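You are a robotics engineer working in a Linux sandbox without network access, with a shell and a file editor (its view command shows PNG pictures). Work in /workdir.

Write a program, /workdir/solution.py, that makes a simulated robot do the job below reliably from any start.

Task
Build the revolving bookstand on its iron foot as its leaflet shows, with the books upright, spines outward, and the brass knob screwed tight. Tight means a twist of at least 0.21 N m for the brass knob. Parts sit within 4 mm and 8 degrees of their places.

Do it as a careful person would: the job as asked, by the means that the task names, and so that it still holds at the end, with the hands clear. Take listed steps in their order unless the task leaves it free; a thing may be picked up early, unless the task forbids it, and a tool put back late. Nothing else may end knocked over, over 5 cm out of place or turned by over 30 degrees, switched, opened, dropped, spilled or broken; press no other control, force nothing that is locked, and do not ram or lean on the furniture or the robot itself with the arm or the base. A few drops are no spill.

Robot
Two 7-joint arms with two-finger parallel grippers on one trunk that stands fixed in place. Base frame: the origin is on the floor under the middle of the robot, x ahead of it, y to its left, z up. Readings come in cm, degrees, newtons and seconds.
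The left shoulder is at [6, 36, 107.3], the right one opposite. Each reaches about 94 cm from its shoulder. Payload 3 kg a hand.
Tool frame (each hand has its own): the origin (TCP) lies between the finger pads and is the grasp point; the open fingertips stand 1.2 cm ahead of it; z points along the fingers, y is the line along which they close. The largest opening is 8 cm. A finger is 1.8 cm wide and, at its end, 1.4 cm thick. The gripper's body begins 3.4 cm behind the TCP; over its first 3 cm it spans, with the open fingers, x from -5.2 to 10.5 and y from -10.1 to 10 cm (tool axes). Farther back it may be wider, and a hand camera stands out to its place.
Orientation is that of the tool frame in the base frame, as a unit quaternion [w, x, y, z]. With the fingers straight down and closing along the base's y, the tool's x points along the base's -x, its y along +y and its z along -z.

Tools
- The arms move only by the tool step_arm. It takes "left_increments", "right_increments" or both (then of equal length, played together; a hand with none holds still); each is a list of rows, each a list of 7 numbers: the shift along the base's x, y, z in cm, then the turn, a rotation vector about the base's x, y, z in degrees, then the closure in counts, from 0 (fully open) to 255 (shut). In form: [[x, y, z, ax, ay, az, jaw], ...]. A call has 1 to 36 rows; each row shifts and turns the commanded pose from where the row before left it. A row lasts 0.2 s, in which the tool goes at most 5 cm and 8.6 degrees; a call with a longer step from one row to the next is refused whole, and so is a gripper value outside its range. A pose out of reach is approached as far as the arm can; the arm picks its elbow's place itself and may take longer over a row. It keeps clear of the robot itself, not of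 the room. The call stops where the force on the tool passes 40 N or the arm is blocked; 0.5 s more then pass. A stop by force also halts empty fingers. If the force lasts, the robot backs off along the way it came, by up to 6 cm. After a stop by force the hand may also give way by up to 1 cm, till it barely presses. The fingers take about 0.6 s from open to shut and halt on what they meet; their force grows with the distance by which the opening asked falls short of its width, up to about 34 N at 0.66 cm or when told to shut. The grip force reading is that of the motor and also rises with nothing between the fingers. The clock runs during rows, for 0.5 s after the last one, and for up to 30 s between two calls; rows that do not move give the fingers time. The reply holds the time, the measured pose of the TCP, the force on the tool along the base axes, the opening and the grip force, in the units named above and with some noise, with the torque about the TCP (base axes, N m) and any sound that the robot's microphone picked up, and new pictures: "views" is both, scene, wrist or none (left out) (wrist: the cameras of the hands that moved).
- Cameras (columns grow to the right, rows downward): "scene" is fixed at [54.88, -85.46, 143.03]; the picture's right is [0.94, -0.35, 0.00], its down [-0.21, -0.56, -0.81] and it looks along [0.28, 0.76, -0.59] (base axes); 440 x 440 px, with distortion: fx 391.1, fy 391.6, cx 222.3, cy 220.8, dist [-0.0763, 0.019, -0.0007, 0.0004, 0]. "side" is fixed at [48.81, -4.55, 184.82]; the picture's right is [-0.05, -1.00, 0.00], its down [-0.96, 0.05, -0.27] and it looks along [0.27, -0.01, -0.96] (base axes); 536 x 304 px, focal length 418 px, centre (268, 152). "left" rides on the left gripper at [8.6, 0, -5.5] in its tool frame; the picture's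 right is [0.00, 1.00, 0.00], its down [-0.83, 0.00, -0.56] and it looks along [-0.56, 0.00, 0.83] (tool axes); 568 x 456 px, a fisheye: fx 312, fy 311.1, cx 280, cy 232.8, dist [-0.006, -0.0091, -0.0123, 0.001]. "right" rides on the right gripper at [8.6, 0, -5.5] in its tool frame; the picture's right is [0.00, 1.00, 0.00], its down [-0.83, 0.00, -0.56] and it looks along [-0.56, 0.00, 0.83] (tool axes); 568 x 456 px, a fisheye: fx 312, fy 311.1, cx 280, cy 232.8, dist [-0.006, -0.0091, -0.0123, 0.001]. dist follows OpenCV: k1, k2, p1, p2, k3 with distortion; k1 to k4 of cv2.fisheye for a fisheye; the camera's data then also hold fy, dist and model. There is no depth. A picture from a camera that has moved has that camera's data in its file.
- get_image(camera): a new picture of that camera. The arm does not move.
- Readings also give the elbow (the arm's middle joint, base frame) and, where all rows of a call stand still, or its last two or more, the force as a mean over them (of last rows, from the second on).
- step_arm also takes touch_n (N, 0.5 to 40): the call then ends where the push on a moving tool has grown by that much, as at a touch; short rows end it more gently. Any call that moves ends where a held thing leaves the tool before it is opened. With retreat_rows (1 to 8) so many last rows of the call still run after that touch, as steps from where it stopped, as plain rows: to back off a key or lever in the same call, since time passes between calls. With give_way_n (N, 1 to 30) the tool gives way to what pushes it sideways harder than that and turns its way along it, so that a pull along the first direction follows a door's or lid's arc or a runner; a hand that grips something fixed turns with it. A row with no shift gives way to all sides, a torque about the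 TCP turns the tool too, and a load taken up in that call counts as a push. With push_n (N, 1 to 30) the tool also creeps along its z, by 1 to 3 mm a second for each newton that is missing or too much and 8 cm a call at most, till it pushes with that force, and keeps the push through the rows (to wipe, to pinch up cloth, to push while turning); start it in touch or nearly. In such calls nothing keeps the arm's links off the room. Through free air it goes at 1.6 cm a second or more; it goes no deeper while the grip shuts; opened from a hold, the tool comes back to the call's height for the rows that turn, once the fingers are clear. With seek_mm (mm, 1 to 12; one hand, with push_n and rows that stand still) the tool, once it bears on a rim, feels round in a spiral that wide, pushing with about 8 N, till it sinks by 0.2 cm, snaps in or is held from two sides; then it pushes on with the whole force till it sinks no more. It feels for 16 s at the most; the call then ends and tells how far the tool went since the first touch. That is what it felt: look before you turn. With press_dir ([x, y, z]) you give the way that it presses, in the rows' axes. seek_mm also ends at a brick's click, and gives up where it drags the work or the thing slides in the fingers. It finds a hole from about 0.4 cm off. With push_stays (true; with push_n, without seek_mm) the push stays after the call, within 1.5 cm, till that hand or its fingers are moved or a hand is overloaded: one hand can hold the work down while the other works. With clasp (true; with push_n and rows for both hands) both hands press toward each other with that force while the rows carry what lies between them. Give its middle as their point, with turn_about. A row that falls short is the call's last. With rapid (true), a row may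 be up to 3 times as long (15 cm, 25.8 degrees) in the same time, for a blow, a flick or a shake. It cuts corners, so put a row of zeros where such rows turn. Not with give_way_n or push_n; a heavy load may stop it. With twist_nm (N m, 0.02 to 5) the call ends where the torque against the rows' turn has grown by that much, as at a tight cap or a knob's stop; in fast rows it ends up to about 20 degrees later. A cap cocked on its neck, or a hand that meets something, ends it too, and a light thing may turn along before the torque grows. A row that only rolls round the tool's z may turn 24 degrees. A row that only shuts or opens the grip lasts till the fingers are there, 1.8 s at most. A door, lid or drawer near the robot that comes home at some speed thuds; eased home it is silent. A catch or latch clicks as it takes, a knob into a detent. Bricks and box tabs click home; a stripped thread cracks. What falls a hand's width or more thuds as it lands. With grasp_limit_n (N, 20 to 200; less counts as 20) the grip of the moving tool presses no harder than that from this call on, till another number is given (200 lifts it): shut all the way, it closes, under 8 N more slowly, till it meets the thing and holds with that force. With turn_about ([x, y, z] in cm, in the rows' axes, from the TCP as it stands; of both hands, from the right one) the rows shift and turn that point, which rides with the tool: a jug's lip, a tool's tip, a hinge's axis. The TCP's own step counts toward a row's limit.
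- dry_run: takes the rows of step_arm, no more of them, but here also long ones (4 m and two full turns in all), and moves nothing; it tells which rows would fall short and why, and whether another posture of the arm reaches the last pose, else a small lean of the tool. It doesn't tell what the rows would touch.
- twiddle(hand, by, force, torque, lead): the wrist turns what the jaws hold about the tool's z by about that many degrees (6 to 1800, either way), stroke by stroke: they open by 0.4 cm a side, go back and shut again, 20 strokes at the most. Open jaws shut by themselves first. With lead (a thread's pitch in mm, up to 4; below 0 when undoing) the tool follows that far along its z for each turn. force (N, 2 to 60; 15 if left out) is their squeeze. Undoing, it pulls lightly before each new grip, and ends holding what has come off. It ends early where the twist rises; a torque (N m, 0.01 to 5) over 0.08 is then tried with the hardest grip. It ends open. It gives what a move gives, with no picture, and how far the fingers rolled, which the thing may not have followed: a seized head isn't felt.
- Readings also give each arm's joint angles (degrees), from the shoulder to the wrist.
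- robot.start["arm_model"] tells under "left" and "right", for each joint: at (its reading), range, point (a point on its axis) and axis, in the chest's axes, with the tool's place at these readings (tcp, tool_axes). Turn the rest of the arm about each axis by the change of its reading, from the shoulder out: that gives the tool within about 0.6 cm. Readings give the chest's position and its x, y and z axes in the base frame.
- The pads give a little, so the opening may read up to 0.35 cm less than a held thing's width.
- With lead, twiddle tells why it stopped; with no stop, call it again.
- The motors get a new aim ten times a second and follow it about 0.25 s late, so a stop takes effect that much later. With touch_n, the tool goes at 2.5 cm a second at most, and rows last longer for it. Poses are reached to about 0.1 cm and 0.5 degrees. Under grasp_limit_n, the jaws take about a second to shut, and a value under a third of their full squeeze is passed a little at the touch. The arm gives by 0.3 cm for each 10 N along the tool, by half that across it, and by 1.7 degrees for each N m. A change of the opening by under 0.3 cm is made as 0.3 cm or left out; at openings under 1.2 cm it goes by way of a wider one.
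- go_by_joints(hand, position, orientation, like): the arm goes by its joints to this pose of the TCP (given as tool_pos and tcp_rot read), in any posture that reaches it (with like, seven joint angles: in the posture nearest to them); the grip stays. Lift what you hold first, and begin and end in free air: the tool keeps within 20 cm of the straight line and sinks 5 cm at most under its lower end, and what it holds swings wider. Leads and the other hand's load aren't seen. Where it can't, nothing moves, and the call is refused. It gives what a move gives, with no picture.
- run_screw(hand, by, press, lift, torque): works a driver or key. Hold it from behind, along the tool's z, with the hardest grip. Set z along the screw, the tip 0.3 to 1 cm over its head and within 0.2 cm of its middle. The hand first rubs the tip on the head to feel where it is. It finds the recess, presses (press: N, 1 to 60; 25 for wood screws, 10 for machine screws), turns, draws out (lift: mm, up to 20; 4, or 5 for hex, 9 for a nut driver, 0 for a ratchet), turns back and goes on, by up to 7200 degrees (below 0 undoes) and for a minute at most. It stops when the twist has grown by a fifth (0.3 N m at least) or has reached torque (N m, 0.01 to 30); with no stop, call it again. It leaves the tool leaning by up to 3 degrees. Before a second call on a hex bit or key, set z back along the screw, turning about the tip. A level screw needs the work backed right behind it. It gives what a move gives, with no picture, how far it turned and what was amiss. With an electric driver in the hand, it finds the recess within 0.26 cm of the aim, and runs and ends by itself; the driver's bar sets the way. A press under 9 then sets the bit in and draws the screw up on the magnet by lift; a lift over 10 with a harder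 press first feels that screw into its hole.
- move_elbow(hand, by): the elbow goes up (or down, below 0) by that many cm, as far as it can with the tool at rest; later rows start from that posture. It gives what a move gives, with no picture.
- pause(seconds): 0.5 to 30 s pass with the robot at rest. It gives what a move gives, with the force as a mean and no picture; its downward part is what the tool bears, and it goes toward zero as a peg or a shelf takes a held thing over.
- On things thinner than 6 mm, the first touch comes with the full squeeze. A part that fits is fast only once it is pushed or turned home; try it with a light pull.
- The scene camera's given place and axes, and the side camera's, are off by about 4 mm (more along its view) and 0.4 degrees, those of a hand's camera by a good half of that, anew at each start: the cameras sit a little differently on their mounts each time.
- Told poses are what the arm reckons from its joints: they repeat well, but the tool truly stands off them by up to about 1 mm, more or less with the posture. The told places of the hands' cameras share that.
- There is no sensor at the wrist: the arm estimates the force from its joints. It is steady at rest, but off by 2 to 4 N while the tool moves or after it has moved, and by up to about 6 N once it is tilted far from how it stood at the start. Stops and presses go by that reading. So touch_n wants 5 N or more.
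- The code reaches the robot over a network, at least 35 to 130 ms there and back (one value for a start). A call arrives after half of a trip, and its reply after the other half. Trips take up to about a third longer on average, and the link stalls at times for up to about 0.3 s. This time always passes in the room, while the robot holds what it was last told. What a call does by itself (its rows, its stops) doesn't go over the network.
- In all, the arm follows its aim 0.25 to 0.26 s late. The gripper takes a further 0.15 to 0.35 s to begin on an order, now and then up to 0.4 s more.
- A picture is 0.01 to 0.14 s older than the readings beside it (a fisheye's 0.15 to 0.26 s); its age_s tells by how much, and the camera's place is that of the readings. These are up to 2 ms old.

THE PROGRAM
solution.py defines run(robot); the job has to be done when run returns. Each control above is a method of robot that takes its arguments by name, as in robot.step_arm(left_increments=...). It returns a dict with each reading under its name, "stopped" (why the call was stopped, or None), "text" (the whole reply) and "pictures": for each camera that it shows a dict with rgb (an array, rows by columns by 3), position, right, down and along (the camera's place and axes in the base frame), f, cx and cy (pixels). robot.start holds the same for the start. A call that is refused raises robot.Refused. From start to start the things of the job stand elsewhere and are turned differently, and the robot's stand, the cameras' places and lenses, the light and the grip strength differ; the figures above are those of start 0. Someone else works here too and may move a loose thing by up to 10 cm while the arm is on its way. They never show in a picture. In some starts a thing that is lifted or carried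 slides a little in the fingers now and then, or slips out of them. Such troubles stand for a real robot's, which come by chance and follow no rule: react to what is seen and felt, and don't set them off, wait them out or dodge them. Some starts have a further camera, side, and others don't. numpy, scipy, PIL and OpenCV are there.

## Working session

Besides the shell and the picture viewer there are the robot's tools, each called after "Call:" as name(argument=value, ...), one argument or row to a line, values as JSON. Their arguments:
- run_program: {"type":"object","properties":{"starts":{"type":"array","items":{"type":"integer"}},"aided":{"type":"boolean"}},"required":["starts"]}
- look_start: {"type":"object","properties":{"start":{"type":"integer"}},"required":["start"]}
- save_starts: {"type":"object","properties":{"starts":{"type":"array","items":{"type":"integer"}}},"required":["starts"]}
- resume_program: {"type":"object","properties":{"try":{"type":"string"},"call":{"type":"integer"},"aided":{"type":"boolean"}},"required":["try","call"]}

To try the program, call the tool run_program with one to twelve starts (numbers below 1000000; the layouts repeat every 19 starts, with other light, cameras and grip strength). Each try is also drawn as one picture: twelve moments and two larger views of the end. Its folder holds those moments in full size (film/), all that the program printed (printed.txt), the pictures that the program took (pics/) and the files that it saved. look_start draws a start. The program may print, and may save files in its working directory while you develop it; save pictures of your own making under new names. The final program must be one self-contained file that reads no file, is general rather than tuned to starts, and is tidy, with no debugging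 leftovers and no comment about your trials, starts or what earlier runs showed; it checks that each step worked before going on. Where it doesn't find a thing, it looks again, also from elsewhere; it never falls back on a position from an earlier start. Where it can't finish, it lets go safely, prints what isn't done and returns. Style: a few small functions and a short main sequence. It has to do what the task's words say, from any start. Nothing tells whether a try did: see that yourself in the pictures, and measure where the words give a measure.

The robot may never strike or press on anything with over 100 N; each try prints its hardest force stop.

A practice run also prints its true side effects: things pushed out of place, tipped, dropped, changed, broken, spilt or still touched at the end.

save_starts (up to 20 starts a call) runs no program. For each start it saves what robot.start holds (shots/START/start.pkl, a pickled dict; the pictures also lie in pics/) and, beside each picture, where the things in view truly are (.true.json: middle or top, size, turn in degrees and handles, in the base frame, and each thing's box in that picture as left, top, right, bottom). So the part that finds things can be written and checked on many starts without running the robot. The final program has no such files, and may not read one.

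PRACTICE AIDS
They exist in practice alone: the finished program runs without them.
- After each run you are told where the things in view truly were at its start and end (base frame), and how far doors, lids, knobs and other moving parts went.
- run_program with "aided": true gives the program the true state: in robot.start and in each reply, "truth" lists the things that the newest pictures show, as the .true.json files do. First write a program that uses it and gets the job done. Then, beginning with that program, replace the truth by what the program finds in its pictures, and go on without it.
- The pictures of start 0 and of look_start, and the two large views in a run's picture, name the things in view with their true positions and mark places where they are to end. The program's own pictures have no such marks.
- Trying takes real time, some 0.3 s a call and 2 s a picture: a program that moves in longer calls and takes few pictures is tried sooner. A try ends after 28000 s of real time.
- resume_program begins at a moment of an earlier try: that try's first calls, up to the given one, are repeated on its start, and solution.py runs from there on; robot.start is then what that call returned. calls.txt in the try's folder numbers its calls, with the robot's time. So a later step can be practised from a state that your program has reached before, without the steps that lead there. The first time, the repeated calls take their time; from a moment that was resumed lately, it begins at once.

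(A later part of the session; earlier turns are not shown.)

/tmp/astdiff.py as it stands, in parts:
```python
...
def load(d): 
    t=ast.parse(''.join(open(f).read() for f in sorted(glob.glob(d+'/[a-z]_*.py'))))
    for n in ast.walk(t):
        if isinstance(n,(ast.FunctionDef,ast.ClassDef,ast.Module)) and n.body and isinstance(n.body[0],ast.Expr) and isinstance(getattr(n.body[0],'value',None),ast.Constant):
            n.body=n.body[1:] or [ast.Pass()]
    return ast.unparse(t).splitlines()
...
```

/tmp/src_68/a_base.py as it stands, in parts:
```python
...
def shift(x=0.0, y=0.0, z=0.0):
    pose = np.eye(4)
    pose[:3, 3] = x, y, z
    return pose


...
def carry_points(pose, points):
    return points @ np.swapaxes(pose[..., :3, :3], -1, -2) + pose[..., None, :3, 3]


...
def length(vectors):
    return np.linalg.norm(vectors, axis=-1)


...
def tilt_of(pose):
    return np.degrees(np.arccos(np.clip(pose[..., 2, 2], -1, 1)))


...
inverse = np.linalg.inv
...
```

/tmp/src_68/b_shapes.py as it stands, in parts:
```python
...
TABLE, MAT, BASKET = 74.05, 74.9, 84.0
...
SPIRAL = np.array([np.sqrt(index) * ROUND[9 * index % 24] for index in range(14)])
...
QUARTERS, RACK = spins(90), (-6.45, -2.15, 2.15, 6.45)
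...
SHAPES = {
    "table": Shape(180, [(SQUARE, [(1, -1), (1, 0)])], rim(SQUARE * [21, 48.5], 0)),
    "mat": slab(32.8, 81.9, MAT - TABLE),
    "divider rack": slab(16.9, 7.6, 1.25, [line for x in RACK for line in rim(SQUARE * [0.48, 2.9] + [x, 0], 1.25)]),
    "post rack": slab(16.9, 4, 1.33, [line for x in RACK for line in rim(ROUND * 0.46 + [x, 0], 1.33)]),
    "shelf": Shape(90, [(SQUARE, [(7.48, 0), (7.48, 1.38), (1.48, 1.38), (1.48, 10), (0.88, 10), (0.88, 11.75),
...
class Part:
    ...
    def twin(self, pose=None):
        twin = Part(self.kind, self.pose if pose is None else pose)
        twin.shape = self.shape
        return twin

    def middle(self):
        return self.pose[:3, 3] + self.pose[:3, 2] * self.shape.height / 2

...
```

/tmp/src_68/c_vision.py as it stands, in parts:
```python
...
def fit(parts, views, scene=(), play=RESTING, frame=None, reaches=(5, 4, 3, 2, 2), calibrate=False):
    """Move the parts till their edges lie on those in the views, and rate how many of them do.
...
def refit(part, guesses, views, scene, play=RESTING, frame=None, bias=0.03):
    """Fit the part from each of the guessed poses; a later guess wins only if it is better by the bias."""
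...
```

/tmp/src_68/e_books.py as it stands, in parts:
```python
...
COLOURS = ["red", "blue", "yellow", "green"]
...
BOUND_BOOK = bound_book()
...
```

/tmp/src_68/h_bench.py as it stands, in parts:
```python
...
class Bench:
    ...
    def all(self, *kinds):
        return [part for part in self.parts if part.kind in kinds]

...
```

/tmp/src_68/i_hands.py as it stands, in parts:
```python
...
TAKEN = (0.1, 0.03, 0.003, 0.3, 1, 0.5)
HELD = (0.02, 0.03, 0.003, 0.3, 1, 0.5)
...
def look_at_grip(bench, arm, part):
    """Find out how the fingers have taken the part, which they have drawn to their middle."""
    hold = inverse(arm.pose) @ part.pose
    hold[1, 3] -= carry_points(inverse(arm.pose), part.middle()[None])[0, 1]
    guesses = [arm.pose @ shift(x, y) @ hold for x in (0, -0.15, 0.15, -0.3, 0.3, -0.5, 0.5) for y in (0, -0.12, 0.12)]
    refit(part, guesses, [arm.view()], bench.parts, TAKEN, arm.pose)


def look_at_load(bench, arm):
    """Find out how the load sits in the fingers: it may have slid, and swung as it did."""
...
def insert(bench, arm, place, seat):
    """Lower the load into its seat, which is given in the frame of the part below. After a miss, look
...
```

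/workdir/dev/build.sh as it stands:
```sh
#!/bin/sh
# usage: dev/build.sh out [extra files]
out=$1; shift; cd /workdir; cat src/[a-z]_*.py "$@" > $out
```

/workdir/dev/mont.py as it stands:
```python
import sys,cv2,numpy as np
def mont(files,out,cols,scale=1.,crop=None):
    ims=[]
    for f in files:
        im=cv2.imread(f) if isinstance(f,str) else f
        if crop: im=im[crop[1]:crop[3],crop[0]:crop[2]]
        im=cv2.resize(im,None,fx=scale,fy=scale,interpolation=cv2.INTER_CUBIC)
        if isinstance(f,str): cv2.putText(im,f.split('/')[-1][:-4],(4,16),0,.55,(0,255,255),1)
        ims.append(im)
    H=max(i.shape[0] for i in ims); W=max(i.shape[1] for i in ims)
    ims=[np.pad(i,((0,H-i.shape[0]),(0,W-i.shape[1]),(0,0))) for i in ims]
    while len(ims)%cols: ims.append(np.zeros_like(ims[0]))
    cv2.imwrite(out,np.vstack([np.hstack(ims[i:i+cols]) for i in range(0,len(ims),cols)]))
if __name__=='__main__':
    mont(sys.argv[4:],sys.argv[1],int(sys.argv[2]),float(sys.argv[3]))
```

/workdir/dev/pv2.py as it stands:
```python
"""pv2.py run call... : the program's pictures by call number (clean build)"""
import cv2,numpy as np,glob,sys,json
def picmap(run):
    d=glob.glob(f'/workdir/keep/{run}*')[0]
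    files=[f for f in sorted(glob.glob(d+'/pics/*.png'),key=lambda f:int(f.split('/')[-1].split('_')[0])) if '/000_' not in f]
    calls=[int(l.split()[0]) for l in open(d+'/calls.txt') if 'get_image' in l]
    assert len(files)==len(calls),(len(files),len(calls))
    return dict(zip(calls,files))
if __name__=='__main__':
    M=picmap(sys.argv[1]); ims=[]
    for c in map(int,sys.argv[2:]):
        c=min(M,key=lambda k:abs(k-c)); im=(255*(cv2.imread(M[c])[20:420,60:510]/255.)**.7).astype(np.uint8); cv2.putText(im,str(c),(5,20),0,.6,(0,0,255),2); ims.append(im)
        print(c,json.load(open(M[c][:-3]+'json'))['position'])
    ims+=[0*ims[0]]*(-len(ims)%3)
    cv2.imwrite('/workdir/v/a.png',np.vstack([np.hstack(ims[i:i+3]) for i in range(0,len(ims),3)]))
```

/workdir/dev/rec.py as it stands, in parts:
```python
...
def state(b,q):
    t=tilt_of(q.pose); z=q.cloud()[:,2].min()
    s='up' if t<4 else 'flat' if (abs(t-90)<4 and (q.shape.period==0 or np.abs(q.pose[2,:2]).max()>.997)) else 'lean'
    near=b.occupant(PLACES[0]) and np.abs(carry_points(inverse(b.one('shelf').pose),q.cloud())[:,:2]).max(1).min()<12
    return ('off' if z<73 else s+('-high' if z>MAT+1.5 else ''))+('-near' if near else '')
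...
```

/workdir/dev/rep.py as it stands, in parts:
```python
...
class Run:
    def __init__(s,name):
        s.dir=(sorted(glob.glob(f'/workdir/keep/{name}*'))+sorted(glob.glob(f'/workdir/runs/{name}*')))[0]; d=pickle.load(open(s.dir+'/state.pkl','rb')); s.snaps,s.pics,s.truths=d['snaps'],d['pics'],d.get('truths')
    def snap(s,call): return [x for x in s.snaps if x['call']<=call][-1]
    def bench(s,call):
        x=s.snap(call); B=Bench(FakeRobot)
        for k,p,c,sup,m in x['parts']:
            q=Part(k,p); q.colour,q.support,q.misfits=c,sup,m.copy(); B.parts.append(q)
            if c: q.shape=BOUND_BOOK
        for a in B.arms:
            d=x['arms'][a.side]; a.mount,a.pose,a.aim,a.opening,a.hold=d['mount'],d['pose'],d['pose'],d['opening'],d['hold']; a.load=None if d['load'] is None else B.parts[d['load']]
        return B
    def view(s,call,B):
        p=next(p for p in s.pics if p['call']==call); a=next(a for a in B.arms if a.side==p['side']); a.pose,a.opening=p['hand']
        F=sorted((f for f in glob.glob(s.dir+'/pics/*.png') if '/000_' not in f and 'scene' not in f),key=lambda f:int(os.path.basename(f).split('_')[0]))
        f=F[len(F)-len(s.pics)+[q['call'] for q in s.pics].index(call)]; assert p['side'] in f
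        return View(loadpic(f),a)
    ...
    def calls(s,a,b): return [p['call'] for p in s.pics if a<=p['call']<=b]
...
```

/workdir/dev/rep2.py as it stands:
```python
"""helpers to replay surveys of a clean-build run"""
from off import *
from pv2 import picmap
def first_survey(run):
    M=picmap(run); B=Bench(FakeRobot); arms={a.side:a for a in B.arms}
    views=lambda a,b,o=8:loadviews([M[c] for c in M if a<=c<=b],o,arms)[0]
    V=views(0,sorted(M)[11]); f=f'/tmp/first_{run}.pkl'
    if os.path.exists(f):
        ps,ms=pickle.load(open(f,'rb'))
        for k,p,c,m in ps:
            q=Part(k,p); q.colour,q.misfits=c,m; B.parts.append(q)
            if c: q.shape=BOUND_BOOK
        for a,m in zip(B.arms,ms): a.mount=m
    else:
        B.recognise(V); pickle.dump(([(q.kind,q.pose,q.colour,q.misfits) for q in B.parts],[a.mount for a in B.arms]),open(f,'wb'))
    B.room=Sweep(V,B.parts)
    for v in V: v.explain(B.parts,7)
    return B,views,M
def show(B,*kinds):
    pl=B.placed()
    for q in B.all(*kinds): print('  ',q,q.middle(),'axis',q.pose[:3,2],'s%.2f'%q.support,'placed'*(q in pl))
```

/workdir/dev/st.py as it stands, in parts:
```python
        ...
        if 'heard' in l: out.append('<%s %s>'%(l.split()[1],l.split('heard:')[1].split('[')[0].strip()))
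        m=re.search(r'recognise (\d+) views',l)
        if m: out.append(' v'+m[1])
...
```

View /workdir/v/a.png

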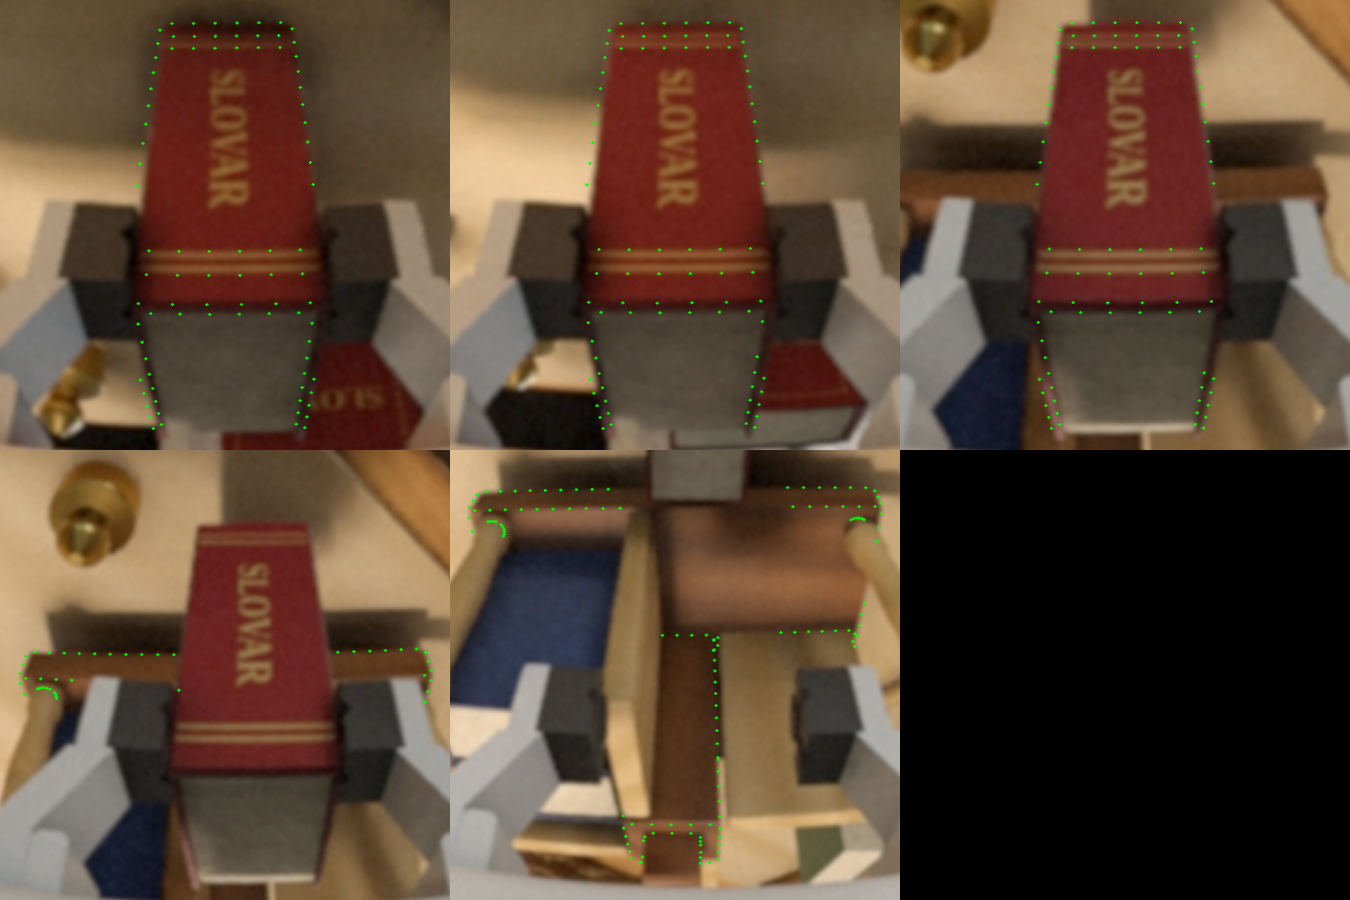

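```bash
cd /workdir/dev; cat ../src/e_books.py | sed -n 1,64p; grep -n '"book"\|"shelf"\|"post"\|BOUND' ../src/b_shapes.py; cat > /tmp/r5.py <<'E'
import sys; sys.path.insert(0,'/workdir/dev')
from rep2 import *
B,views,M=first_survey('069_start126')
reds=[q for q in B.all('book') if q.colour=='red']; print([q.pose[:3,3] for q in reds],[a.mount[:3,3] for a in B.arms])
B.parts=[]
for k,p,c,m in pickle.load(open(f'/tmp/s126_459.pkl','rb')):
    q=Part(k,p); q.colour,q.misfits=c,m; B.parts.append(q)
    if c: q.shape=BOUND_BOOK
red=min(B.all('book'),key=lambda q:length(q.middle()-(59,-7,77))); arm=B.arms[1]
for x0 in (75.15,75.25,75.35):
  red.pose=shift(x0,-17.2,MAT)
  v=views(414,414,4.3)[0]; refit(red,[shift(*.17*o)@red.pose for o in SPIRAL],[v],B.parts); print('before',red.pose[:3,3],red.support)
  for c in (417,419,422):
    v=views(c,c,2.85)[0]; arm.pose=v.hand; arm.view=lambda:v
    if c==417:
        hold=inverse(arm.pose)@red.pose; hold[1,3]=0; s=[]
        for x in (0,-.15,.15,-.3,.3,-.5,.5):
            t=red.twin(); refit(t,[arm.pose@shift(x,y)@hold for y in (0,-.12,.12)],[v],[q for q in B.parts if q is not red],TAKEN,arm.pose); s.append('%.2f:%.2f(t%.1f)'%((inverse(arm.pose)@t.pose)[0,3],t.support,tilt_of(t.pose)))
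        print('   ',*s)
        look_at_grip(B,arm,red); arm.load=red; arm.hold=inverse(arm.pose)@red.pose
    else: red.pose=arm.pose@arm.hold; look_at_load(B,arm)
    print('  ',c,'hold',arm.hold[:3,3],'tilt %.1f'%(180-tilt_of(arm.hold)),'s%.2f'%red.support)
E
OMP_NUM_THREADS=1 python3 /tmp/r5.py
```

```text
# ---------------------------------------------------------------- telling books apart

COVER = patch([-1.6, -0.8, 0, 0.8, 1.6], 1.5, [1.2, 1.8, 4.0, 6.1, 6.6])
SPINE = patch(2.75, [-0.7, 0.7], np.linspace(1.2, 6.6, 8))
TITLE = np.r_[patch(np.linspace(-1.2, 1.2, 9), 1.5, 5.1), patch([-0.1, 0, 0.1], 1.5, [2.75, 2.9, 3.05])]

# Logarithms of red over green, blue over green and brightness: the cloths in the leaflet's order, then paper.
COLOURS = ["red", "blue", "yellow", "green"]
TINTS = np.array([(0.8, 0, 3.7), (-0.18, 0.48, 3.85), (0.22, -0.95, 4.1), (-0.25, -0.24, 3.65), (0.04, -0.07, 4.55)])


def bound_book():
    """A book's shape in full, its spine facing along x: covers, the paper between them, and bands on the spine."""
    x, y, z = np.eye(3)
    quarter = np.array([((-2.72, 1.49, 3.78), (2.72, 1.49, 3.78), y, z),
                        ((-2.52, 1.31, 3.78), (2.43, 1.31, 3.78), z, z),
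                        ((2.72, 1.49, 0), (2.72, 1.49, 3.78), x, y), ((-2.72, 1.49, 0), (-2.72, 1.49, 3.78), -x, y),
                        ((-2.52, 1.31, 0), (-2.52, 1.31, 3.66), -x, -x), ((-2.52, 0, 3.66), (-2.52, 1.31, 3.66), -x, z),
                        ((2.72, 0, 3.78), (2.72, 1.49, 3.78), x, z), ((2.43, 0, 3.76), (2.43, 1.31, 3.76), z, z),
                        ((2.72, 0, 3.24), (2.72, 1.4, 3.24), x, x), ((2.72, 0, 2.77), (2.72, 1.4, 2.77), x, x)])
    lines = np.vstack([quarter * (1, side, end) for side in (1, -1) for end in (1, -1)])
    lines[:, :2, 2] += 3.8
    shape = slab(5.45, 2.95, 7.6, lines, True)
    shape.cores[0, 1] -= (0.25, 0.05, 0.15)
    return shape


BOUND_BOOK = bound_book()


def sightings(views, scene, pose, points, axis):
    """For each view of a face: how good the view is, and the white-balanced colours (NaN where hidden)."""
    points = carry_points(pose, points)
    for view in views:
        sight = view.eye - points.mean(0)
        facing = unit(sight) @ pose[:3, axis]
        shown = view.shows(points, scene) if facing > 0.15 else np.zeros(1)
        if shown.mean() > 0.3:
            yield (shown.mean() * (25 * facing / length(sight)) ** 2,
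                   np.where(shown[:, None], view.colours(points) / view.white, np.nan))


def tint_misfits(views, scene, pose, points, axis):
    """How far a face is from each of the tints."""
    misfits = np.zeros(len(TINTS))
    for weight, colours in sightings(views, scene, pose, points, axis):
        red, green, blue = np.log(np.nanmedian(colours, 0).clip(0) + 8)
        misfits += weight * length((TINTS - [red - green, blue - green, (red + green + blue) / 3]) * [1, 0.8, 0.5])
    return misfits


def title_misfit(views, scene, pose):
    """Below 0 if there is print where this pose puts the title, above 0 if the cover is plain there."""
    misfit = 0.0
    for weight, colours in sightings(views, scene, pose, np.r_[TITLE, TITLE + 0.75 * UP, TITLE - 0.75 * UP], 1):
        ink, above, below = colours[:, :2].mean(1).reshape(3, -1)
        contrast = ((2 * ink - above - below) / (above + below + 20))[~np.isnan(ink + above + below)]
        if len(contrast) > 4:
            misfit += weight * (0.04 - min(abs(contrast.mean()), 0.12))
    return misfit


104:    "shelf": Shape(90, [(SQUARE, [(7.48, 0), (7.48, 1.38), (1.48, 1.38), (1.48, 10), (0.88, 10), (0.88, 11.75),
113:    "book": slab(5.45, 2.95, 7.6),
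115:    "post": Shape(0, [(ROUND, [(0.3, 0), (0.39, 0.1), (0.39, 0.9), (0.64, 0.9), (0.64, 1.8), (0.51, 2.1), (0.62, 4.6),
156:        return inside(points, large.shape.cores, 0.4 * (small.kind == large.kind == "post")).mean() > 0.25
170:    if kind in ("book", "divider"):
171:        return shape.flips[:1 if kind == "book" else 4]
[array([60.55,  3.19, 74.9 ]), array([ 67.95, -19.77,  74.91])] [array([-0.04, -0.14, -0.06]), array([ 0.06,  0.15, -0.73])]
before [ 75.33 -17.36  74.9 ] 0.6179420769492676
    -2.34:0.55(t0.7) -2.49:0.52(t0.2) -2.25:0.54(t0.0) -2.67:0.56(t0.2) -1.98:0.46(t0.4) -2.85:0.53(t0.6) -1.99:0.45(t0.7)
   417 hold [-2.67  0.03  7.03] tilt 0.8 s0.58
   419 hold [-2.66  0.    7.03] tilt 0.8 s0.62
   422 hold [-2.55  0.02  7.37] tilt 1.0 s0.76
before [ 75.33 -17.36  74.9 ] 0.619231853658796
    -2.34:0.55(t0.7) -2.49:0.53(t0.2) -2.25:0.54(t0.0) -2.67:0.56(t0.2) -1.98:0.46(t0.4) -2.85:0.53(t0.6) -1.99:0.45(t0.7)
   417 hold [-2.67  0.03  7.03] tilt 0.8 s0.58
   419 hold [-2.66  0.    7.03] tilt 0.8 s0.62
   422 hold [-2.55  0.02  7.37] tilt 1.0 s0.76
before [ 75.33 -17.36  74.9 ] 0.6188030734170782
    -2.34:0.55(t0.7) -2.49:0.53(t0.2) -2.25:0.54(t0.0) -2.67:0.56(t0.2) -1.98:0.46(t0.4) -2.85:0.53(t0.6) -1.99:0.45(t0.7)
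   417 hold [-2.67  0.03  7.03] tilt 0.8 s0.58
   419 hold [-2.66  0.    7.03] tilt 0.8 s0.62
   422 hold [-2.55  0.02  7.37] tilt 1.0 s0.76
```

```bash
cd /workdir/dev; cat rep.py | head -40; ls ../keep | tr '\n' ' '; cat > /tmp/g1.py <<'E'
import sys; sys.path.insert(0,'/workdir/dev')
from off import *
D=collections.defaultdict(list); BK=[]
for d in sorted(glob.glob('/workdir/keep/06[5-7]*')+glob.glob('/workdir/keep/05[68]*')):
    if not os.path.exists(d+'/state.pkl'): continue
    S=pickle.load(open(d+'/state.pkl','rb'))['snaps']
    for i,s in enumerate(S):
        if s['tag']!='pick': continue
        a=[(k,a) for k,a in s['arms'].items() if a['load'] is not None]
        if not a or S[i-1]['tag']!='confirm': continue
        side,a=a[0]; k=a['load']; kind=s['parts'][k][0]; h=SHAPES[kind].height/2
        if tilt_of(S[i-1]['parts'][k][1])>5: kind+='_lying'
        dx=(inverse(a['pose'])[:3,:3]@((s['parts'][k][1]-S[i-1]['parts'][k][1])@[0,0,h,1])[:3])
        D[kind].append(dx[0])
        if kind=='book':
            j=next((j for j in range(i+1,len(S)) if S[j]['tag'] in('confirm','recognise')),None)
            if j and S[j]['tag']=='confirm' and S[j-1]['tag']=='steer':
                sh=next(p[1] for p in S[j]['parts'] if p[0]=='shelf'); r=inverse(sh@QUARTERS[COLOURS.index(S[j]['parts'][k][2])])@S[j]['parts'][k][1]
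                hold=S[j-1]['arms'][side]['hold']
                BK.append((d[-12:],s['call'],dx[0],*(hold-a['hold'])[[0,2],3],np.degrees(hold[0,2]),r[0,3]-6.45))
for k,v in D.items(): v=np.array(v); print(k,len(v),'mean %.2f sd %.2f'%(v.mean(),v.std()),np.sort(v[np.abs(v)>.17]))
X=np.array([b[2:] for b in BK]); print(len(X),X.mean(0),X.std(0))
for b in BK:
    if abs(b[2])>.17 or abs(b[-1])>.22: print(*b[:2],'dx %.2f  later dx %.2f dz %.2f swing %.1f  OUT %.2f'%b[2:])
E
OMP_NUM_THREADS=1 python3 /tmp/g1.py | head -70
```

```text
"""replay helpers: R=Run('023'); R.view(call); R.bench(call)"""
from off import *
class Run:
    def __init__(s,name):
        s.dir=(sorted(glob.glob(f'/workdir/keep/{name}*'))+sorted(glob.glob(f'/workdir/runs/{name}*')))[0]; d=pickle.load(open(s.dir+'/state.pkl','rb')); s.snaps,s.pics,s.truths=d['snaps'],d['pics'],d.get('truths')
    def snap(s,call): return [x for x in s.snaps if x['call']<=call][-1]
    def bench(s,call):
        x=s.snap(call); B=Bench(FakeRobot)
        for k,p,c,sup,m in x['parts']:
            q=Part(k,p); q.colour,q.support,q.misfits=c,sup,m.copy(); B.parts.append(q)
            if c: q.shape=BOUND_BOOK
        for a in B.arms:
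            d=x['arms'][a.side]; a.mount,a.pose,a.aim,a.opening,a.hold=d['mount'],d['pose'],d['pose'],d['opening'],d['hold']; a.load=None if d['load'] is None else B.parts[d['load']]
        return B
    def view(s,call,B):
        p=next(p for p in s.pics if p['call']==call); a=next(a for a in B.arms if a.side==p['side']); a.pose,a.opening=p['hand']
        F=sorted((f for f in glob.glob(s.dir+'/pics/*.png') if '/000_' not in f and 'scene' not in f),key=lambda f:int(os.path.basename(f).split('_')[0]))
        f=F[len(F)-len(s.pics)+[q['call'] for q in s.pics].index(call)]; assert p['side'] in f
        return View(loadpic(f),a)
    def offset(s): return 0
    def calls(s,a,b): return [p['call'] for p in s.pics if a<=p['call']<=b]
def tile(ims,cols):
    ims=[i for i in ims if i is not None]; h=max(i.shape[0] for i in ims); w=max(i.shape[1] for i in ims)
    ims=[np.pad(i,((0,h-i.shape[0]),(0,w-i.shape[1]),(0,0))) for i in ims]+[np.zeros((h,w,3),np.uint8)]*(-len(ims)%cols)
    return np.vstack([np.hstack(ims[i:i+cols]) for i in range(0,len(ims),cols)])
if __name__=='__main__':
    R=Run(sys.argv[1]); ims=[]; kinds=sys.argv[2].split(',')
    for c in map(int,sys.argv[3:]):
        B=R.bench(c); v=R.view(c,B); parts=[q for q in B.parts if q.kind in kinds or ('load' in kinds and q is v.arm.load) or ('all' in kinds and q.kind not in('table','mat'))]
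        im=overlay(v,parts,B.parts,568,whole=True) if 'zoom' not in kinds else overlay(v,parts,B.parts,500)
        if im is not None: cv2.putText(im,str(c),(5,20),0,.7,(0,255,255),2); ims.append(im)
    cv2.imwrite('/workdir/v/a.png',tile(ims,2 if len(ims)<5 else 3))
023_start19 026_start1 026_start19 027_start19 028_start19 033_start19 034_start77 034_start78 034_start79 034_start80 042_start77 045_start77 050_start77 050_start78 050_start79 050_start80 051_start78 051_start80 051_start81 051_start82 051_start83 051_start84 052_start77 054_start85 054_start86 054_start87 054_start88 054_start89 054_start90 055_start90 055_start91 055_start92 055_start93 055_start94 055_start95 056_start100 056_start101 056_start102 056_start103 056_start104 056_start105 056_start96 056_start97 056_start98 056_start99 058_start100 058_start101 058_start103 058_start106 058_start99 064_start103 065_start107 065_start108 065_start109 065_start110 065_start111 066_start112 066_start113 066_start114 066_start115 066_start116 067_start113 068_start117 068_start118 068_start119 068_start120 068_start121 069_start122 069_start123 069_start124 069_start125 069_start126 book 297 mean -0.01 sd 0.05 [-0.51 -0.21  0.18]
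foot 25 mean 0.02 sd 0.08 [0.19 0.35]
shelf 22 mean -0.01 sd 0.02 []
divider 94 mean -0.02 sd 0.06 [-0.2  -0.19 -0.19 -0.18]
post 85 mean -0.01 sd 0.03 []
top 21 mean -0.02 sd 0.06 [-0.29]
knob 25 mean 0.00 sd 0.04 []
book_lying 6 mean 0.03 sd 0.05 []
divider_lying 6 mean -0.16 sd 0.28 [-0.79]
knob_lying 3 mean -0.02 sd 0.05 []
168 [-0.01 -0.    0.02 -0.05  0.02] [0.04 0.1  0.17 0.56 0.08]
/056_start98 513 dx -0.02  later dx -0.01 dz -0.01 swing -0.0  OUT -0.27
058_start103 454 dx -0.00  later dx 0.12 dz 1.71 swing -0.4  OUT 0.39
065_start109 381 dx 0.01  later dx -0.05 dz -0.00 swing 0.8  OUT 0.35
065_start111 485 dx 0.18  later dx 0.06 dz 0.02 swing -0.2  OUT 0.04
066_start114 389 dx 0.02  later dx -0.08 dz -0.01 swing -0.3  OUT 0.22
```

```bash
cd /workdir/dev; cat > /tmp/g2.py <<'E'
import sys; sys.path.insert(0,'/workdir/dev')
from rep import *
for d in sorted(glob.glob('/workdir/keep/06[5-7]*')+glob.glob('/workdir/keep/05[4568]*')):
    if not os.path.exists(d+'/state.pkl'): continue
    R=Run(d.split('/')[-1]); S=R.snaps
    for i,s in enumerate(S):
        if s['tag']!='pick': continue
        a=[(k,a) for k,a in s['arms'].items() if a['load'] is not None]
        if not a or S[i-1]['tag']!='confirm': continue
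        side,a=a[0]; k=a['load']; kind=s['parts'][k][0]; h=SHAPES[kind].height/2
        dx=(inverse(a['pose'])[:3,:3]@((s['parts'][k][1]-S[i-1]['parts'][k][1])@[0,0,h,1])[:3])
        if abs(dx[0])<.14: continue
        B=R.bench(s['call']); q=B.parts[k]; O=[p for p in B.parts if p is not q]
        try: V=[R.view(c,B) for c in R.calls(s['call'],s['call']+12)[:3]]
        except Exception as e: continue
        v=V[0]; first=q.twin(S[i-1]['parts'][k][1]); hold=inverse(v.hand)@first.pose; hold[1,3]-=carry_points(inverse(v.hand),first.middle()[None])[0,1]; first.pose=v.hand@hold
        fit([first],[v],O,TAKEN,v.hand); out=[]
        for H in (inverse(v.hand)@first.pose,a['hold']):
            o=[]
            for w in V[1:]:
                t=q.twin(w.hand@H); fit([t],[w],O,HELD,w.hand); o.append('%.2f'%t.support)
            out.append(' '.join(o))
        print(d[-12:],s['call'],kind,'t%.0f'%tilt_of(S[i-1]['parts'][k][1]),'dx %.2f'%dx[0],'first %.2f'%(inverse(v.hand)[:3,:3]@((first.pose-S[i-1]['parts'][k][1])@[0,0,h,1])[:3])[0],'| s %.2f then %s | won %.2f then %s'%(first.support,out[0],s['parts'][k][3],out[1]),'| confirm %.2f'%S[i-1]['parts'][k][3])
E
OMP_NUM_THREADS=1 python3 /tmp/g2.py | head -50
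```

```text
056_start104 196 divider t0 dx -0.20 first 0.02 | s 0.73 then 0.75 0.76 | won 0.77 then 0.71 0.73 | confirm 0.77
/056_start96 317 divider t0 dx -0.15 first -0.04 | s 0.75 then 0.77 0.73 | won 0.80 then 0.79 0.76 | confirm 0.79
/056_start96 363 divider t90 dx -0.79 first -0.09 | s 0.42 then 0.89 0.13 | won 0.65 then 0.56 0.11 | confirm 0.69
058_start106 85 foot t0 dx 0.19 first 0.13 | s 0.57 then 0.63 0.63 | won 0.67 then 0.70 0.63 | confirm 0.67
058_start106 716 top t0 dx -0.29 first -0.02 | s 0.38 then 0.45 0.43 | won 0.46 then 0.51 0.48 | confirm 0.41
065_start108 128 book t0 dx -0.21 first -0.01 | s 0.71 then 0.71 0.77 | won 0.76 then 0.73 0.78 | confirm 0.79
065_start108 473 book t0 dx -0.15 first -0.02 | s 0.61 then 0.64 0.69 | won 0.68 then 0.72 0.70 | confirm 0.78
065_start110 83 book t0 dx -0.51 first -0.07 | s 0.33 then 0.32 0.36 | won 0.81 then 0.80 0.74 | confirm 0.63
065_start110 693 book t0 dx -0.16 first -0.01 | s 0.59 then 0.65 0.08 | won 0.63 then 0.70 0.09 | confirm 0.77
065_start111 485 book t0 dx 0.18 first 0.15 | s 0.64 then 0.72 0.73 | won 0.69 then 0.72 0.75 | confirm 0.68
066_start112 70 foot t0 dx 0.35 first -0.05 | s 0.45 then 0.55 0.45 | won 0.55 then 0.56 0.44 | confirm 0.66
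066_start112 530 book t0 dx -0.16 first 0.02 | s 0.78 then 0.76 0.76 | won 0.84 then 0.69 0.65 | confirm 0.82
066_start113 185 divider t0 dx -0.19 first -0.07 | s 0.73 then 0.79 0.82 | won 0.79 then 0.71 0.75 | confirm 0.81
066_start113 209 divider t0 dx -0.19 first -0.00 | s 0.75 then 0.83 0.09 | won 0.81 then 0.76 0.13 | confirm 0.86
066_start114 158 divider t0 dx -0.18 first 0.03 | s 0.76 then 0.80 0.83 | won 0.81 then 0.74 0.85 | confirm 0.82
066_start114 364 book t0 dx 0.15 first 0.03 | s 0.66 then 0.72 0.75 | won 0.70 then 0.73 0.74 | confirm 0.77
```

```bash
cd /workdir/dev; cat sub.py | head -20; cat resurvey.py; cd ../keep; for d in *; do [ -f $d/log.txt ] && grep -H -- "-> recognise" $d/log.txt | grep -E "post \[[^]]* t([1-9][0-9])" | sed -E 's#/log.txt: *[0-9]+##; s/ +-> recognise//; s/weak.tilted://' | awk '{s=$1" "$2" "$3; n=split($0,a,";"); for(i=2;i<=n;i++) if (a[i] ~ /post \[/) s=s a[i]; print s}' | cut -c1-230; done | head -50
```

```text
def sub(path,old,new):
    path='/workdir/src/'+path+'.py' if '.' not in path else path
    s=open(path).read(); assert s.count(old)==1,(path,s.count(old),old); open(path,'w').write(s.replace(old,new))
def cut(path,a,b,new):
    path='/workdir/src/'+path+'.py' if '.' not in path else path
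    s=open(path).read(); i=s.index(a); j=s.index(b,i+1) if b else len(s); open(path,'w').write(s[:i]+new+s[j:])
"""python3 resurvey.py RUN [call..]: redo the re-surveys of a run offline"""
from rep import *
R=Run(sys.argv[1]); recs=[i for i,x in enumerate(R.snaps) if x['tag']=='recognise']
def pp(q): return '%s[%.1f %.1f %.1f y%.0f t%.0f]s%.2f'%(q.kind,*q.middle(),yaw_of(q.pose),tilt_of(q.pose),q.support)
def views_of(x,B):
    cs=[c for c in R.calls(0,x['call'])]; out=[cs[-1]]
    ends=[y['call'] for y in R.snaps if y['call']<x['call'] and y['tag']!='recognise']; lo=max(ends,default=0)
    return [R.view(c,B) for c in cs if c>lo and next(p for p in R.pics if p['call']==c)['hand'][0][2,3]>99]
first=R.snaps[recs[0]]; B0=R.bench(first['call']); E0=views_of(first,B0)
for v in E0: v.explain(B0.parts,7)
want=list(map(int,[a for a in sys.argv[2:] if a[0]!='-']))
for i in recs[1:]:
    x=R.snaps[i]
    if want and x['call'] not in want: continue
    B=R.bench(R.snaps[i-1]['call']); B.earliest=E0
    for a in B.arms:
        if a.load: B.parts.remove(a.load); a.load=None
    V=views_of(x,B)[-24:]; old={id(q) for q in B.parts}; n0=len(B.placed()); t=time.time(); ok=B.recognise(V)
    T=[y for c,t_ in (getattr(R,'truths',None) or []) if x['call']-30<c<=x['call'] for y in t_]
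    print(x['call'],len(V),'views',ok,'placed %d->%d'%(n0,len(B.placed())),'cpu %.0f'%(time.time()-t),'new:',*[pp(q) for q in B.parts if id(q) not in old],'| weak:',*[pp(q) for q in B.parts if id(q) in old and q.support<.42],flush=True)
    if '-p' in sys.argv:
        new=[q for q in B.parts if id(q) not in old]; ims=[]
        for q in new:
            vs=sorted(V,key=lambda v:-(v.shows(q.cloud()[::20],[o for o in B.parts if o is not q]).mean()/length(v.eye-q.middle())))[:3]
            for v in vs: v.explain([])
            ims+=[overlay(v,[q],B.parts,300) for v in vs]
        cv2.imwrite('/workdir/v/a.png',tile(ims,3))
026_start1 c457 True  post [88.60 33.30 76.49 y-0.8 t90.0] s0.42/92  post [88.52 25.81 75.29 y6.4 t2.2] s0.32/86 
026_start1 c608 True post [78.47 -43.28 75.49 y2.3 t90.0] s0.49/72 T[-0.24  0.23 -0.51] post [99.34 -40.08 74.60 y-1.1 t1.6] s0.39/50  post [84.26 32.92 76.48 y-0.6 t90.0] s0.34/78 
026_start1 c643 True  post [78.51 -43.42 75.77 y2.4 t86.0] s0.48/82 T[-0.22  0.09 -0.56] post [98.61 -40.09 74.79 y-0.5 t23.7] s0.40/74  post [84.32 32.95 76.48 y-0.9 t90.0] s0.37/113 
026_start1 c762 True  post [78.52 -43.32 75.77 y2.5 t85.9] s0.50/82 T[-0.2   0.19 -0.56] post [98.56 -40.12 74.79 y0.6 t23.7] s0.44/51  post [80.01 33.69 76.49 y-0.9 t90.0] s0.40/111 
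026_start1 c807 True  post [98.62 -40.12 74.79 y1.8 t23.7] s0.46/46  post [78.61 -43.44 75.76 y1.6 t85.9] s0.45/93 T[-0.17  0.07 -0.57] post [88.55 33.39 76.49 y-1.0 t90.0] s0.47/94 
026_start1 c883 True  post [78.47 -43.29 75.76 y2.6 t85.9] s0.51/84 T[-0.23  0.22 -0.57] post [98.36 -40.08 74.94 y6.9 t28.8] s0.49/87  post [88.58 33.26 76.49 y-0.7 t90.0] s0.41/89 
026_start1 c920 True  post [98.26 -40.10 74.95 y5.8 t28.8] s0.45/59  post [68.28 -26.14 74.79 y11.6 t2.5] s0.36/102 T[-0.67  0.12 -0.11] post [84.31 33.25 76.49 y-1.2 t90.0] s0.34/101 
026_start1 c1067 True  post [98.31 -40.15 74.95 y8.1 t28.8] s0.46/79  post [66.91 -25.00 75.58 y135.2 t89.7] s0.45/184 T[ 0.12 -0.07 -0.04] post [83.47 41.74 74.66 y-4.4 t2.5] s0.38/30 
026_start1 c1102 True  post [98.21 -40.04 74.95 y5.9 t28.8] s0.47/72  post [66.92 -25.05 75.62 y135.7 t89.7] s0.43/207 T[ 0.11 -0.08 -0.  ] post [84.25 33.41 76.48 y-0.5 t90.0] s0.50/88 
026_start1 c1135 True  post [98.32 -40.18 74.95 y6.7 t28.8] s0.52/46  post [66.90 -25.06 75.63 y135.5 t89.7] s0.43/186 T[ 0.09 -0.1   0.01] post [79.99 33.61 76.49 y-0.8 t90.0] s0.35/88 
026_start1 c1183 True  post [66.94 -25.04 75.64 y135.9 t89.8] s0.46/198 T[ 0.11 -0.07  0.02] post [98.33 -40.15 74.95 y7.3 t28.8] s0.41/118  post [80.00 33.72 76.47 y-0.8 t90.0] s0.38/134  post [69.52 -8.50 75.51 y19.2 t90.0] s0.5
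026_start1 c1273 True  post [98.33 -40.14 74.94 y7.4 t28.8] s0.47/65  post [66.88 -24.96 75.64 y135.5 t89.8] s0.46/185 T[ 0.07 -0.1   0.02] post [68.53 -19.22 75.50 y-89.9 t90.0] s0.37/199 T[ 0.03 -0.02 -0.1 ] post [88.75 -54.50 7
026_start1 c1309 True  post [98.42 -40.19 74.94 y6.8 t28.8] s0.49/37  post [66.87 -24.96 75.63 y135.6 t89.7] s0.43/231 T[ 0.06 -0.1   0.01] post [68.54 -19.20 75.47 y-89.6 t90.0] s0.40/246 T[ 0.04 -0.03 -0.13] post [88.77 -56.13 7
026_start1 c1434 True  post [98.28 -40.13 74.94 y9.0 t28.8] s0.47/30  post [89.26 -56.21 74.61 y80.7 t89.7] s0.36/37 
026_start1 c1460 True  post [98.29 -40.09 74.94 y6.3 t28.8] s0.48/56  post [88.41 31.78 76.48 y-0.4 t90.0] s0.29/76 
026_start1 c1488 True  post [98.28 -40.13 74.94 y7.0 t28.8] s0.50/28  post [75.67 33.47 76.47 y-0.4 t90.0] s0.33/109 
026_start1 c1536 True  post [98.30 -40.08 74.94 y6.6 t28.8] s0.58/47  post [84.33 33.40 76.49 y-1.1 t90.0] s0.48/66  post [80.01 34.52 76.49 y-0.7 t90.0] s0.37/96  post [88.37 24.09 77.36 y178.4 t78.4] s0.34/65 
026_start1 c1564 True  post [98.27 -40.17 74.95 y7.2 t28.8] s0.48/52  post [99.17 -53.41 74.11 y-3.7 t4.1] s0.44/46  post [88.60 33.63 76.49 y-0.6 t90.0] s0.36/74  post [84.35 33.64 76.48 y-1.1 t90.0] s0.36/73 
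026_start1 c1592 True  post [98.34 -40.13 74.94 y7.4 t28.8] s0.44/80  post [84.27 33.63 76.46 y-0.8 t90.0] s0.40/125  post [88.57 33.57 76.49 y-0.8 t90.0] s0.39/116  post [75.71 33.70 76.48 y-0.8 t90.0] s0.46/103 
026_start1 c1620 True  post [98.21 -40.10 74.95 y8.7 t28.8] s0.51/44  post [84.29 34.41 75.28 y-1.0 t79.0] s0.33/103  post [88.51 34.39 75.29 y-0.5 t79.0] s0.32/99  post [97.54 -12.54 74.37 y1.5 t2.8] s0.30/123 
026_start19 c452 True post [73.55 -42.16 77.37 y178.3 t78.4] s0.47/119 T[0.09 0.04 0.03] post [86.42 -58.95 74.65 y136.4 t90.0] s0.44/50 T[ 0.16  0.05 -0.05] post [72.55 -57.24 74.64 y90.7 t90.0] s0.30/85  post [86.59 35.87 76.51 
026_start19 c487 True post [73.52 -42.18 77.38 y178.2 t78.4] s0.48/132 T[0.07 0.02 0.04] post [86.32 -58.99 74.66 y135.3 t90.0] s0.42/78 T[ 0.12 -0.05 -0.04] post [72.77 -57.99 73.57 y95.5 t80.7] s0.42/66  post [77.89 34.42 76.50 
026_start19 c524 True post [73.51 -42.16 77.39 y178.0 t78.4] s0.51/158 T[0.07 0.04 0.05] post [86.22 -58.96 74.66 y134.8 t90.0] s0.38/82 T[ 0.06 -0.05 -0.04] post [72.73 -57.72 73.57 y92.4 t80.7] s0.34/82  post [86.44 25.18 77.37 
026_start19 c561 True post [73.49 -42.17 77.38 y177.9 t78.4] s0.50/164 T[0.06 0.03 0.04] post [86.27 -58.98 74.66 y135.1 t90.0] s0.47/69 T[ 0.09 -0.06 -0.04] post [72.77 -57.95 73.57 y95.1 t80.7] s0.37/93  post [73.62 34.61 76.49 
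026_start19 c598 True post [73.49 -42.16 77.39 y177.9 t78.4] s0.50/164 T[0.06 0.04 0.05] post [86.31 -58.89 74.66 y135.2 t90.0] s0.44/85 T[ 0.12  0.05 -0.04] post [72.74 -57.85 73.56 y93.8 t80.7] s0.38/107  post [89.13 -54.21 79.0
026_start19 c635 True post [73.51 -42.15 77.40 y178.3 t78.4] s0.53/150 T[0.05 0.05 0.06] post [86.31 -58.90 74.66 y135.5 t90.0] s0.47/72 T[ 0.1   0.05 -0.04] post [72.72 -57.85 73.56 y94.7 t80.7] s0.37/97  post [86.40 34.79 76.51 
026_start19 c668 True post [73.50 -42.12 77.38 y178.1 t78.4] s0.50/128 T[0.05 0.08 0.04] post [86.31 -58.88 74.66 y135.3 t90.0] s0.45/81 T[ 0.12  0.06 -0.04] post [89.12 -57.52 74.01 y92.4 t88.4] s0.47/64  post [86.53 34.86 76.52 
026_start19 c820 True post [86.31 -58.94 74.66 y135.1 t90.0] s0.44/103 T[ 0.13 -0.01 -0.04] post [86.36 35.09 76.45 y3.0 t88.9] s0.42/135  post [89.16 -57.54 74.02 y92.2 t88.4] s0.37/87 
026_start19 c866 True  post [89.18 -57.56 74.02 y92.3 t88.4] s0.54/51  post [86.28 -58.93 74.66 y135.1 t90.0] s0.53/58 T[ 0.09 -0.   -0.04] post [86.43 35.59 75.30 y-0.0 t79.0] s0.35/79 
026_start19 c894 True post [86.33 -58.91 74.66 y135.2 t90.0] s0.48/54 T[ 0.14  0.02 -0.04] post [89.21 -57.51 74.02 y92.2 t88.4] s0.40/51  post [86.39 35.66 75.29 y0.1 t79.0] s0.34/110 
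026_start19 c922 True post [86.30 -58.93 74.66 y135.1 t90.0] s0.45/73 T[ 0.11 -0.   -0.03] post [89.16 -57.57 74.02 y92.5 t88.4] s0.42/42  post [82.18 34.43 76.48 y-0.1 t90.0] s0.38/73 
026_start19 c957 True post [86.38 -58.89 74.66 y136.0 t90.0] s0.44/88 T[ 0.14  0.09 -0.04] post [89.17 -57.48 74.02 y92.9 t88.4] s0.42/44  post [86.41 27.05 74.33 y-2.6 t0.9] s0.33/53 
026_start19 c992 True post [89.17 -57.49 74.02 y92.2 t88.4] s0.45/55  post [86.32 -58.93 74.66 y135.8 t90.0] s0.43/56 T[ 0.09  0.04 -0.04] post [73.54 34.43 76.48 y0.3 t90.0] s0.33/97 
026_start19 c1020 True post [86.30 -58.93 74.67 y135.3 t90.0] s0.48/81 T[ 0.1   0.01 -0.03] post [89.15 -57.51 74.02 y92.4 t88.4] s0.39/55  post [86.48 35.91 76.81 y3.3 t84.8] s0.38/100 
026_start19 c1048 True post [86.24 -58.92 74.67 y135.2 t90.0] s0.45/75 T[ 0.05  0.01 -0.03] post [89.13 -57.46 74.03 y92.2 t88.4] s0.38/66  post [82.14 24.59 76.48 y180.0 t90.0] s0.33/66 
034_start77 c432 False  post [71.37 -4.91 76.20 y149.5 t85.9] s0.51/112 T[0.03 0.1  0.26] post [81.39 1.94 77.50 y121.6 t8.8] s0.67/165 T[ 0.1   0.02 -0.06]
034_start77 c470 False  post [81.34 2.02 77.54 y110.6 t8.7] s0.59/391 T[ 0.05  0.09 -0.01] post [71.41 -4.93 75.67 y146.8 t89.0] s0.53/254 T[ 0.08  0.09 -0.01]
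034_start77 c497 False  post [81.34 2.01 77.54 y114.4 t8.7] s0.60/535 T[ 0.05  0.08 -0.02] post [71.44 -4.98 75.62 y146.0 t89.1] s0.52/336 T[ 0.09  0.06 -0.05]
034_start77 c523 False  post [81.34 2.01 77.53 y105.6 t8.6] s0.61/697 T[ 0.06  0.08 -0.02] post [71.41 -4.94 75.64 y149.0 t89.1] s0.51/460 T[ 0.08  0.08 -0.03]
034_start77 c547 False  post [81.34 1.99 77.53 y97.7 t8.7] s0.61/821 T[ 0.06  0.07 -0.03] post [71.38 -4.94 75.77 y160.9 t88.3] s0.52/553 T[0.07 0.07 0.04] post [88.00 31.44 75.25 y-171.4 t82.6] s0.42/317 
034_start77 c663 False  post [71.33 -4.90 75.94 y155.0 t88.0] s0.52/115 T[0.01 0.11 0.17] post [88.60 31.42 74.74 y-170.5 t86.4] s0.47/68 
034_start77 c698 False  post [71.38 -4.98 75.76 y174.5 t88.4] s0.51/198 T[0.02 0.05 0.03] post [88.60 31.25 74.88 y-167.2 t85.0] s0.40/131 
034_start77 c725 False  post [71.38 -4.96 75.82 y-165.6 t87.9] s0.51/313 T[0.02 0.07 0.05] post [88.68 31.25 74.80 y179.2 t85.0] s0.38/181 
034_start77 c751 False  post [71.40 -4.99 75.78 y-167.3 t88.0] s0.50/402 T[0.03 0.05 0.01] post [88.87 31.26 74.54 y168.2 t85.9] s0.36/221 
034_start77 c777 False  post [71.40 -5.01 75.79 y-168.6 t87.7] s0.49/504 T[0.02 0.03 0.01] post [89.22 31.63 74.02 y170.8 t89.8] s0.33/269 
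034_start77 c816 False  post [89.43 32.56 73.85 y174.6 t87.9] s0.58/68  post [71.26 -5.03 76.02 y-170.3 t86.0] s0.50/112 T[-0.07 -0.02  0.09]
034_start77 c851 False  post [71.39 -5.00 75.69 y-169.9 t88.9] s0.53/198 T[ 0.02  0.03 -0.01] post [89.54 32.61 73.68 y174.9 t86.6] s0.50/139 
034_start77 c879 False  post [71.37 -5.02 75.72 y-169.9 t88.6] s0.52/316 T[0.01 0.02 0.01] post [89.52 32.60 73.71 y173.2 t86.6] s0.49/207 
034_start77 c905 False  post [71.38 -5.03 75.73 y-170.0 t88.7] s0.52/428 T[0.   0.01 0.02] post [89.42 32.38 73.87 y-174.6 t88.1] s0.50/283 
034_start77 c931 False  post [71.39 -5.02 75.76 y-165.9 t88.6] s0.51/521 T[-0.    0.02  0.04] post [89.51 32.60 73.73 y-167.4 t87.0] s0.46/366 
```

```bash
cd /workdir/dev; awk '$2>500' ../keep/068_start121/calls.txt | awk '{d=$2-t; t=$2; if (d>12) printf "%s:%d(+%d%s) ",$1,$2,d,substr($4,1,2)}' | fold -w 220; echo; python3 - <<'E'
from pv2 import *
M=picmap('068_start121')
for c in M:
    p=json.load(open(M[c][:-3]+'json'))['position']
    if 330<c<620 and p[2]<107: print(c,M[c].split('_')[-1][0],np.round(p).astype(int).tolist(),end='; ')
E
```

```text
246:502(+502st) 389:772(+34st) 397:802(+15st) 436:913(+34st) 448:945(+14st) 482:1021(+14st) 492:1074(+37st) 504:1111(+19st) 802:1668(+22st) 850:1815(+61tw) 851:1875(+60tw) 852:1900(+24tw) 
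331 r [90, -48, 94]; 334 r [84, 2, 96]; 336 r [83, 2, 95]; 342 r [83, 2, 94]; 345 r [82, 1, 97]; 349 r [71, -50, 93]; 352 r [71, -50, 90]; 354 r [71, -50, 92]; 390 r [78, -12, 92]; 392 r [70, -20, 92]; 394 r [78, -29, 92]; 396 r [87, -20, 92]; 402 r [74, -23, 88]; 438 r [71, 3, 95]; 441 r [68, -9, 93]; 444 r [80, -12, 95]; 447 r [83, 0, 93]; 484 r [72, 4, 95]; 486 r [68, -8, 93]; 489 r [80, -11, 95]; 491 r [83, 1, 93]; 497 r [77, -8, 90]; 499 r [76, -13, 88]; 501 r [77, -18, 88]; 503 r [81, -21, 88]; 506 r [78, -23, 83]; 509 r [79, -22, 80]; 511 r [79, -22, 82]; 514 r [79, -22, 81]; 519 r [79, -23, 83]; 523 r [85, -11, 89]; 526 r [86, -10, 85]; 528 r [86, -10, 88]; 532 r [77, -22, 84]; 534 r [77, -21, 84]; 540 r [77, -21, 82]; 543 r [79, -24, 84]; 550 r [84, -28, 91]; 553 r [84, -28, 87]; 555 r [84, -28, 89]; 557 r [88, -14, 91]; 563 r [83, -12, 94]; 570 r [86, -14, 92]; 574 r [73, -31, 91]; 577 r [73, -31, 87]; 579 r [73, -31, 89]; 581 r [86, -18, 91]; 590 r [82, -15, 94]; 597 r [85, -17, 91]; 601 r [59, -26, 91]; 604 r [59, -27, 87]; 606 r [59, -26, 89]; 608 r [58, -24, 92]; 614 r [60, -19, 95]; 
```

```bash
cd /workdir/dev; python3 pv2.py 068_start121 390 396 402 441 497 503 506 519 540 >/dev/null; cd ../keep; for d in 04* 05* 06*; do [ -f $d/log.txt ] && grep -H -- "-> recognise" $d/log.txt | grep -E "post \[[^]]* t([1-9][0-9])" | head -1 | sed -E 's#/log.txt: *[0-9]+##; s/ +-> recognise//; s/weak.tilted://' | awk '{s=$1" "$2; n=split($0,a,";"); for(i=2;i<=n;i++) if (a[i] ~ /post \[/) s=s a[i]; print s}' | cut -c1-200; done | head -14
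```

```text
051_start83 c307  post [84.92 -38.27 76.41 y-109.4 t89.9] s0.50/165 T[-0.08  0.03  0.09]
051_start84 c374  post [72.19 -23.96 74.95 y-149.5 t9.2] s0.62/239 T[ 0.01  0.01 -0.01] post [70.59 -6.03 75.71 y1.6 t88.8] s0.62/139 T[-0.01 -0.06  0.01]
054_start86 c525  post [74.21 -33.81 76.61 y170.0 t89.2] s0.48/215 T[ 0.02 -0.08  0.24]
054_start90 c987 post [81.00 9.75 75.61 y-95.9 t89.6] s0.44/236 T[ 0.13 -0.05  0.04] post [69.92 8.31 75.68 y160.1 t89.0] s0.45/179 T[ 0.11  0.05 -0.  ]
```

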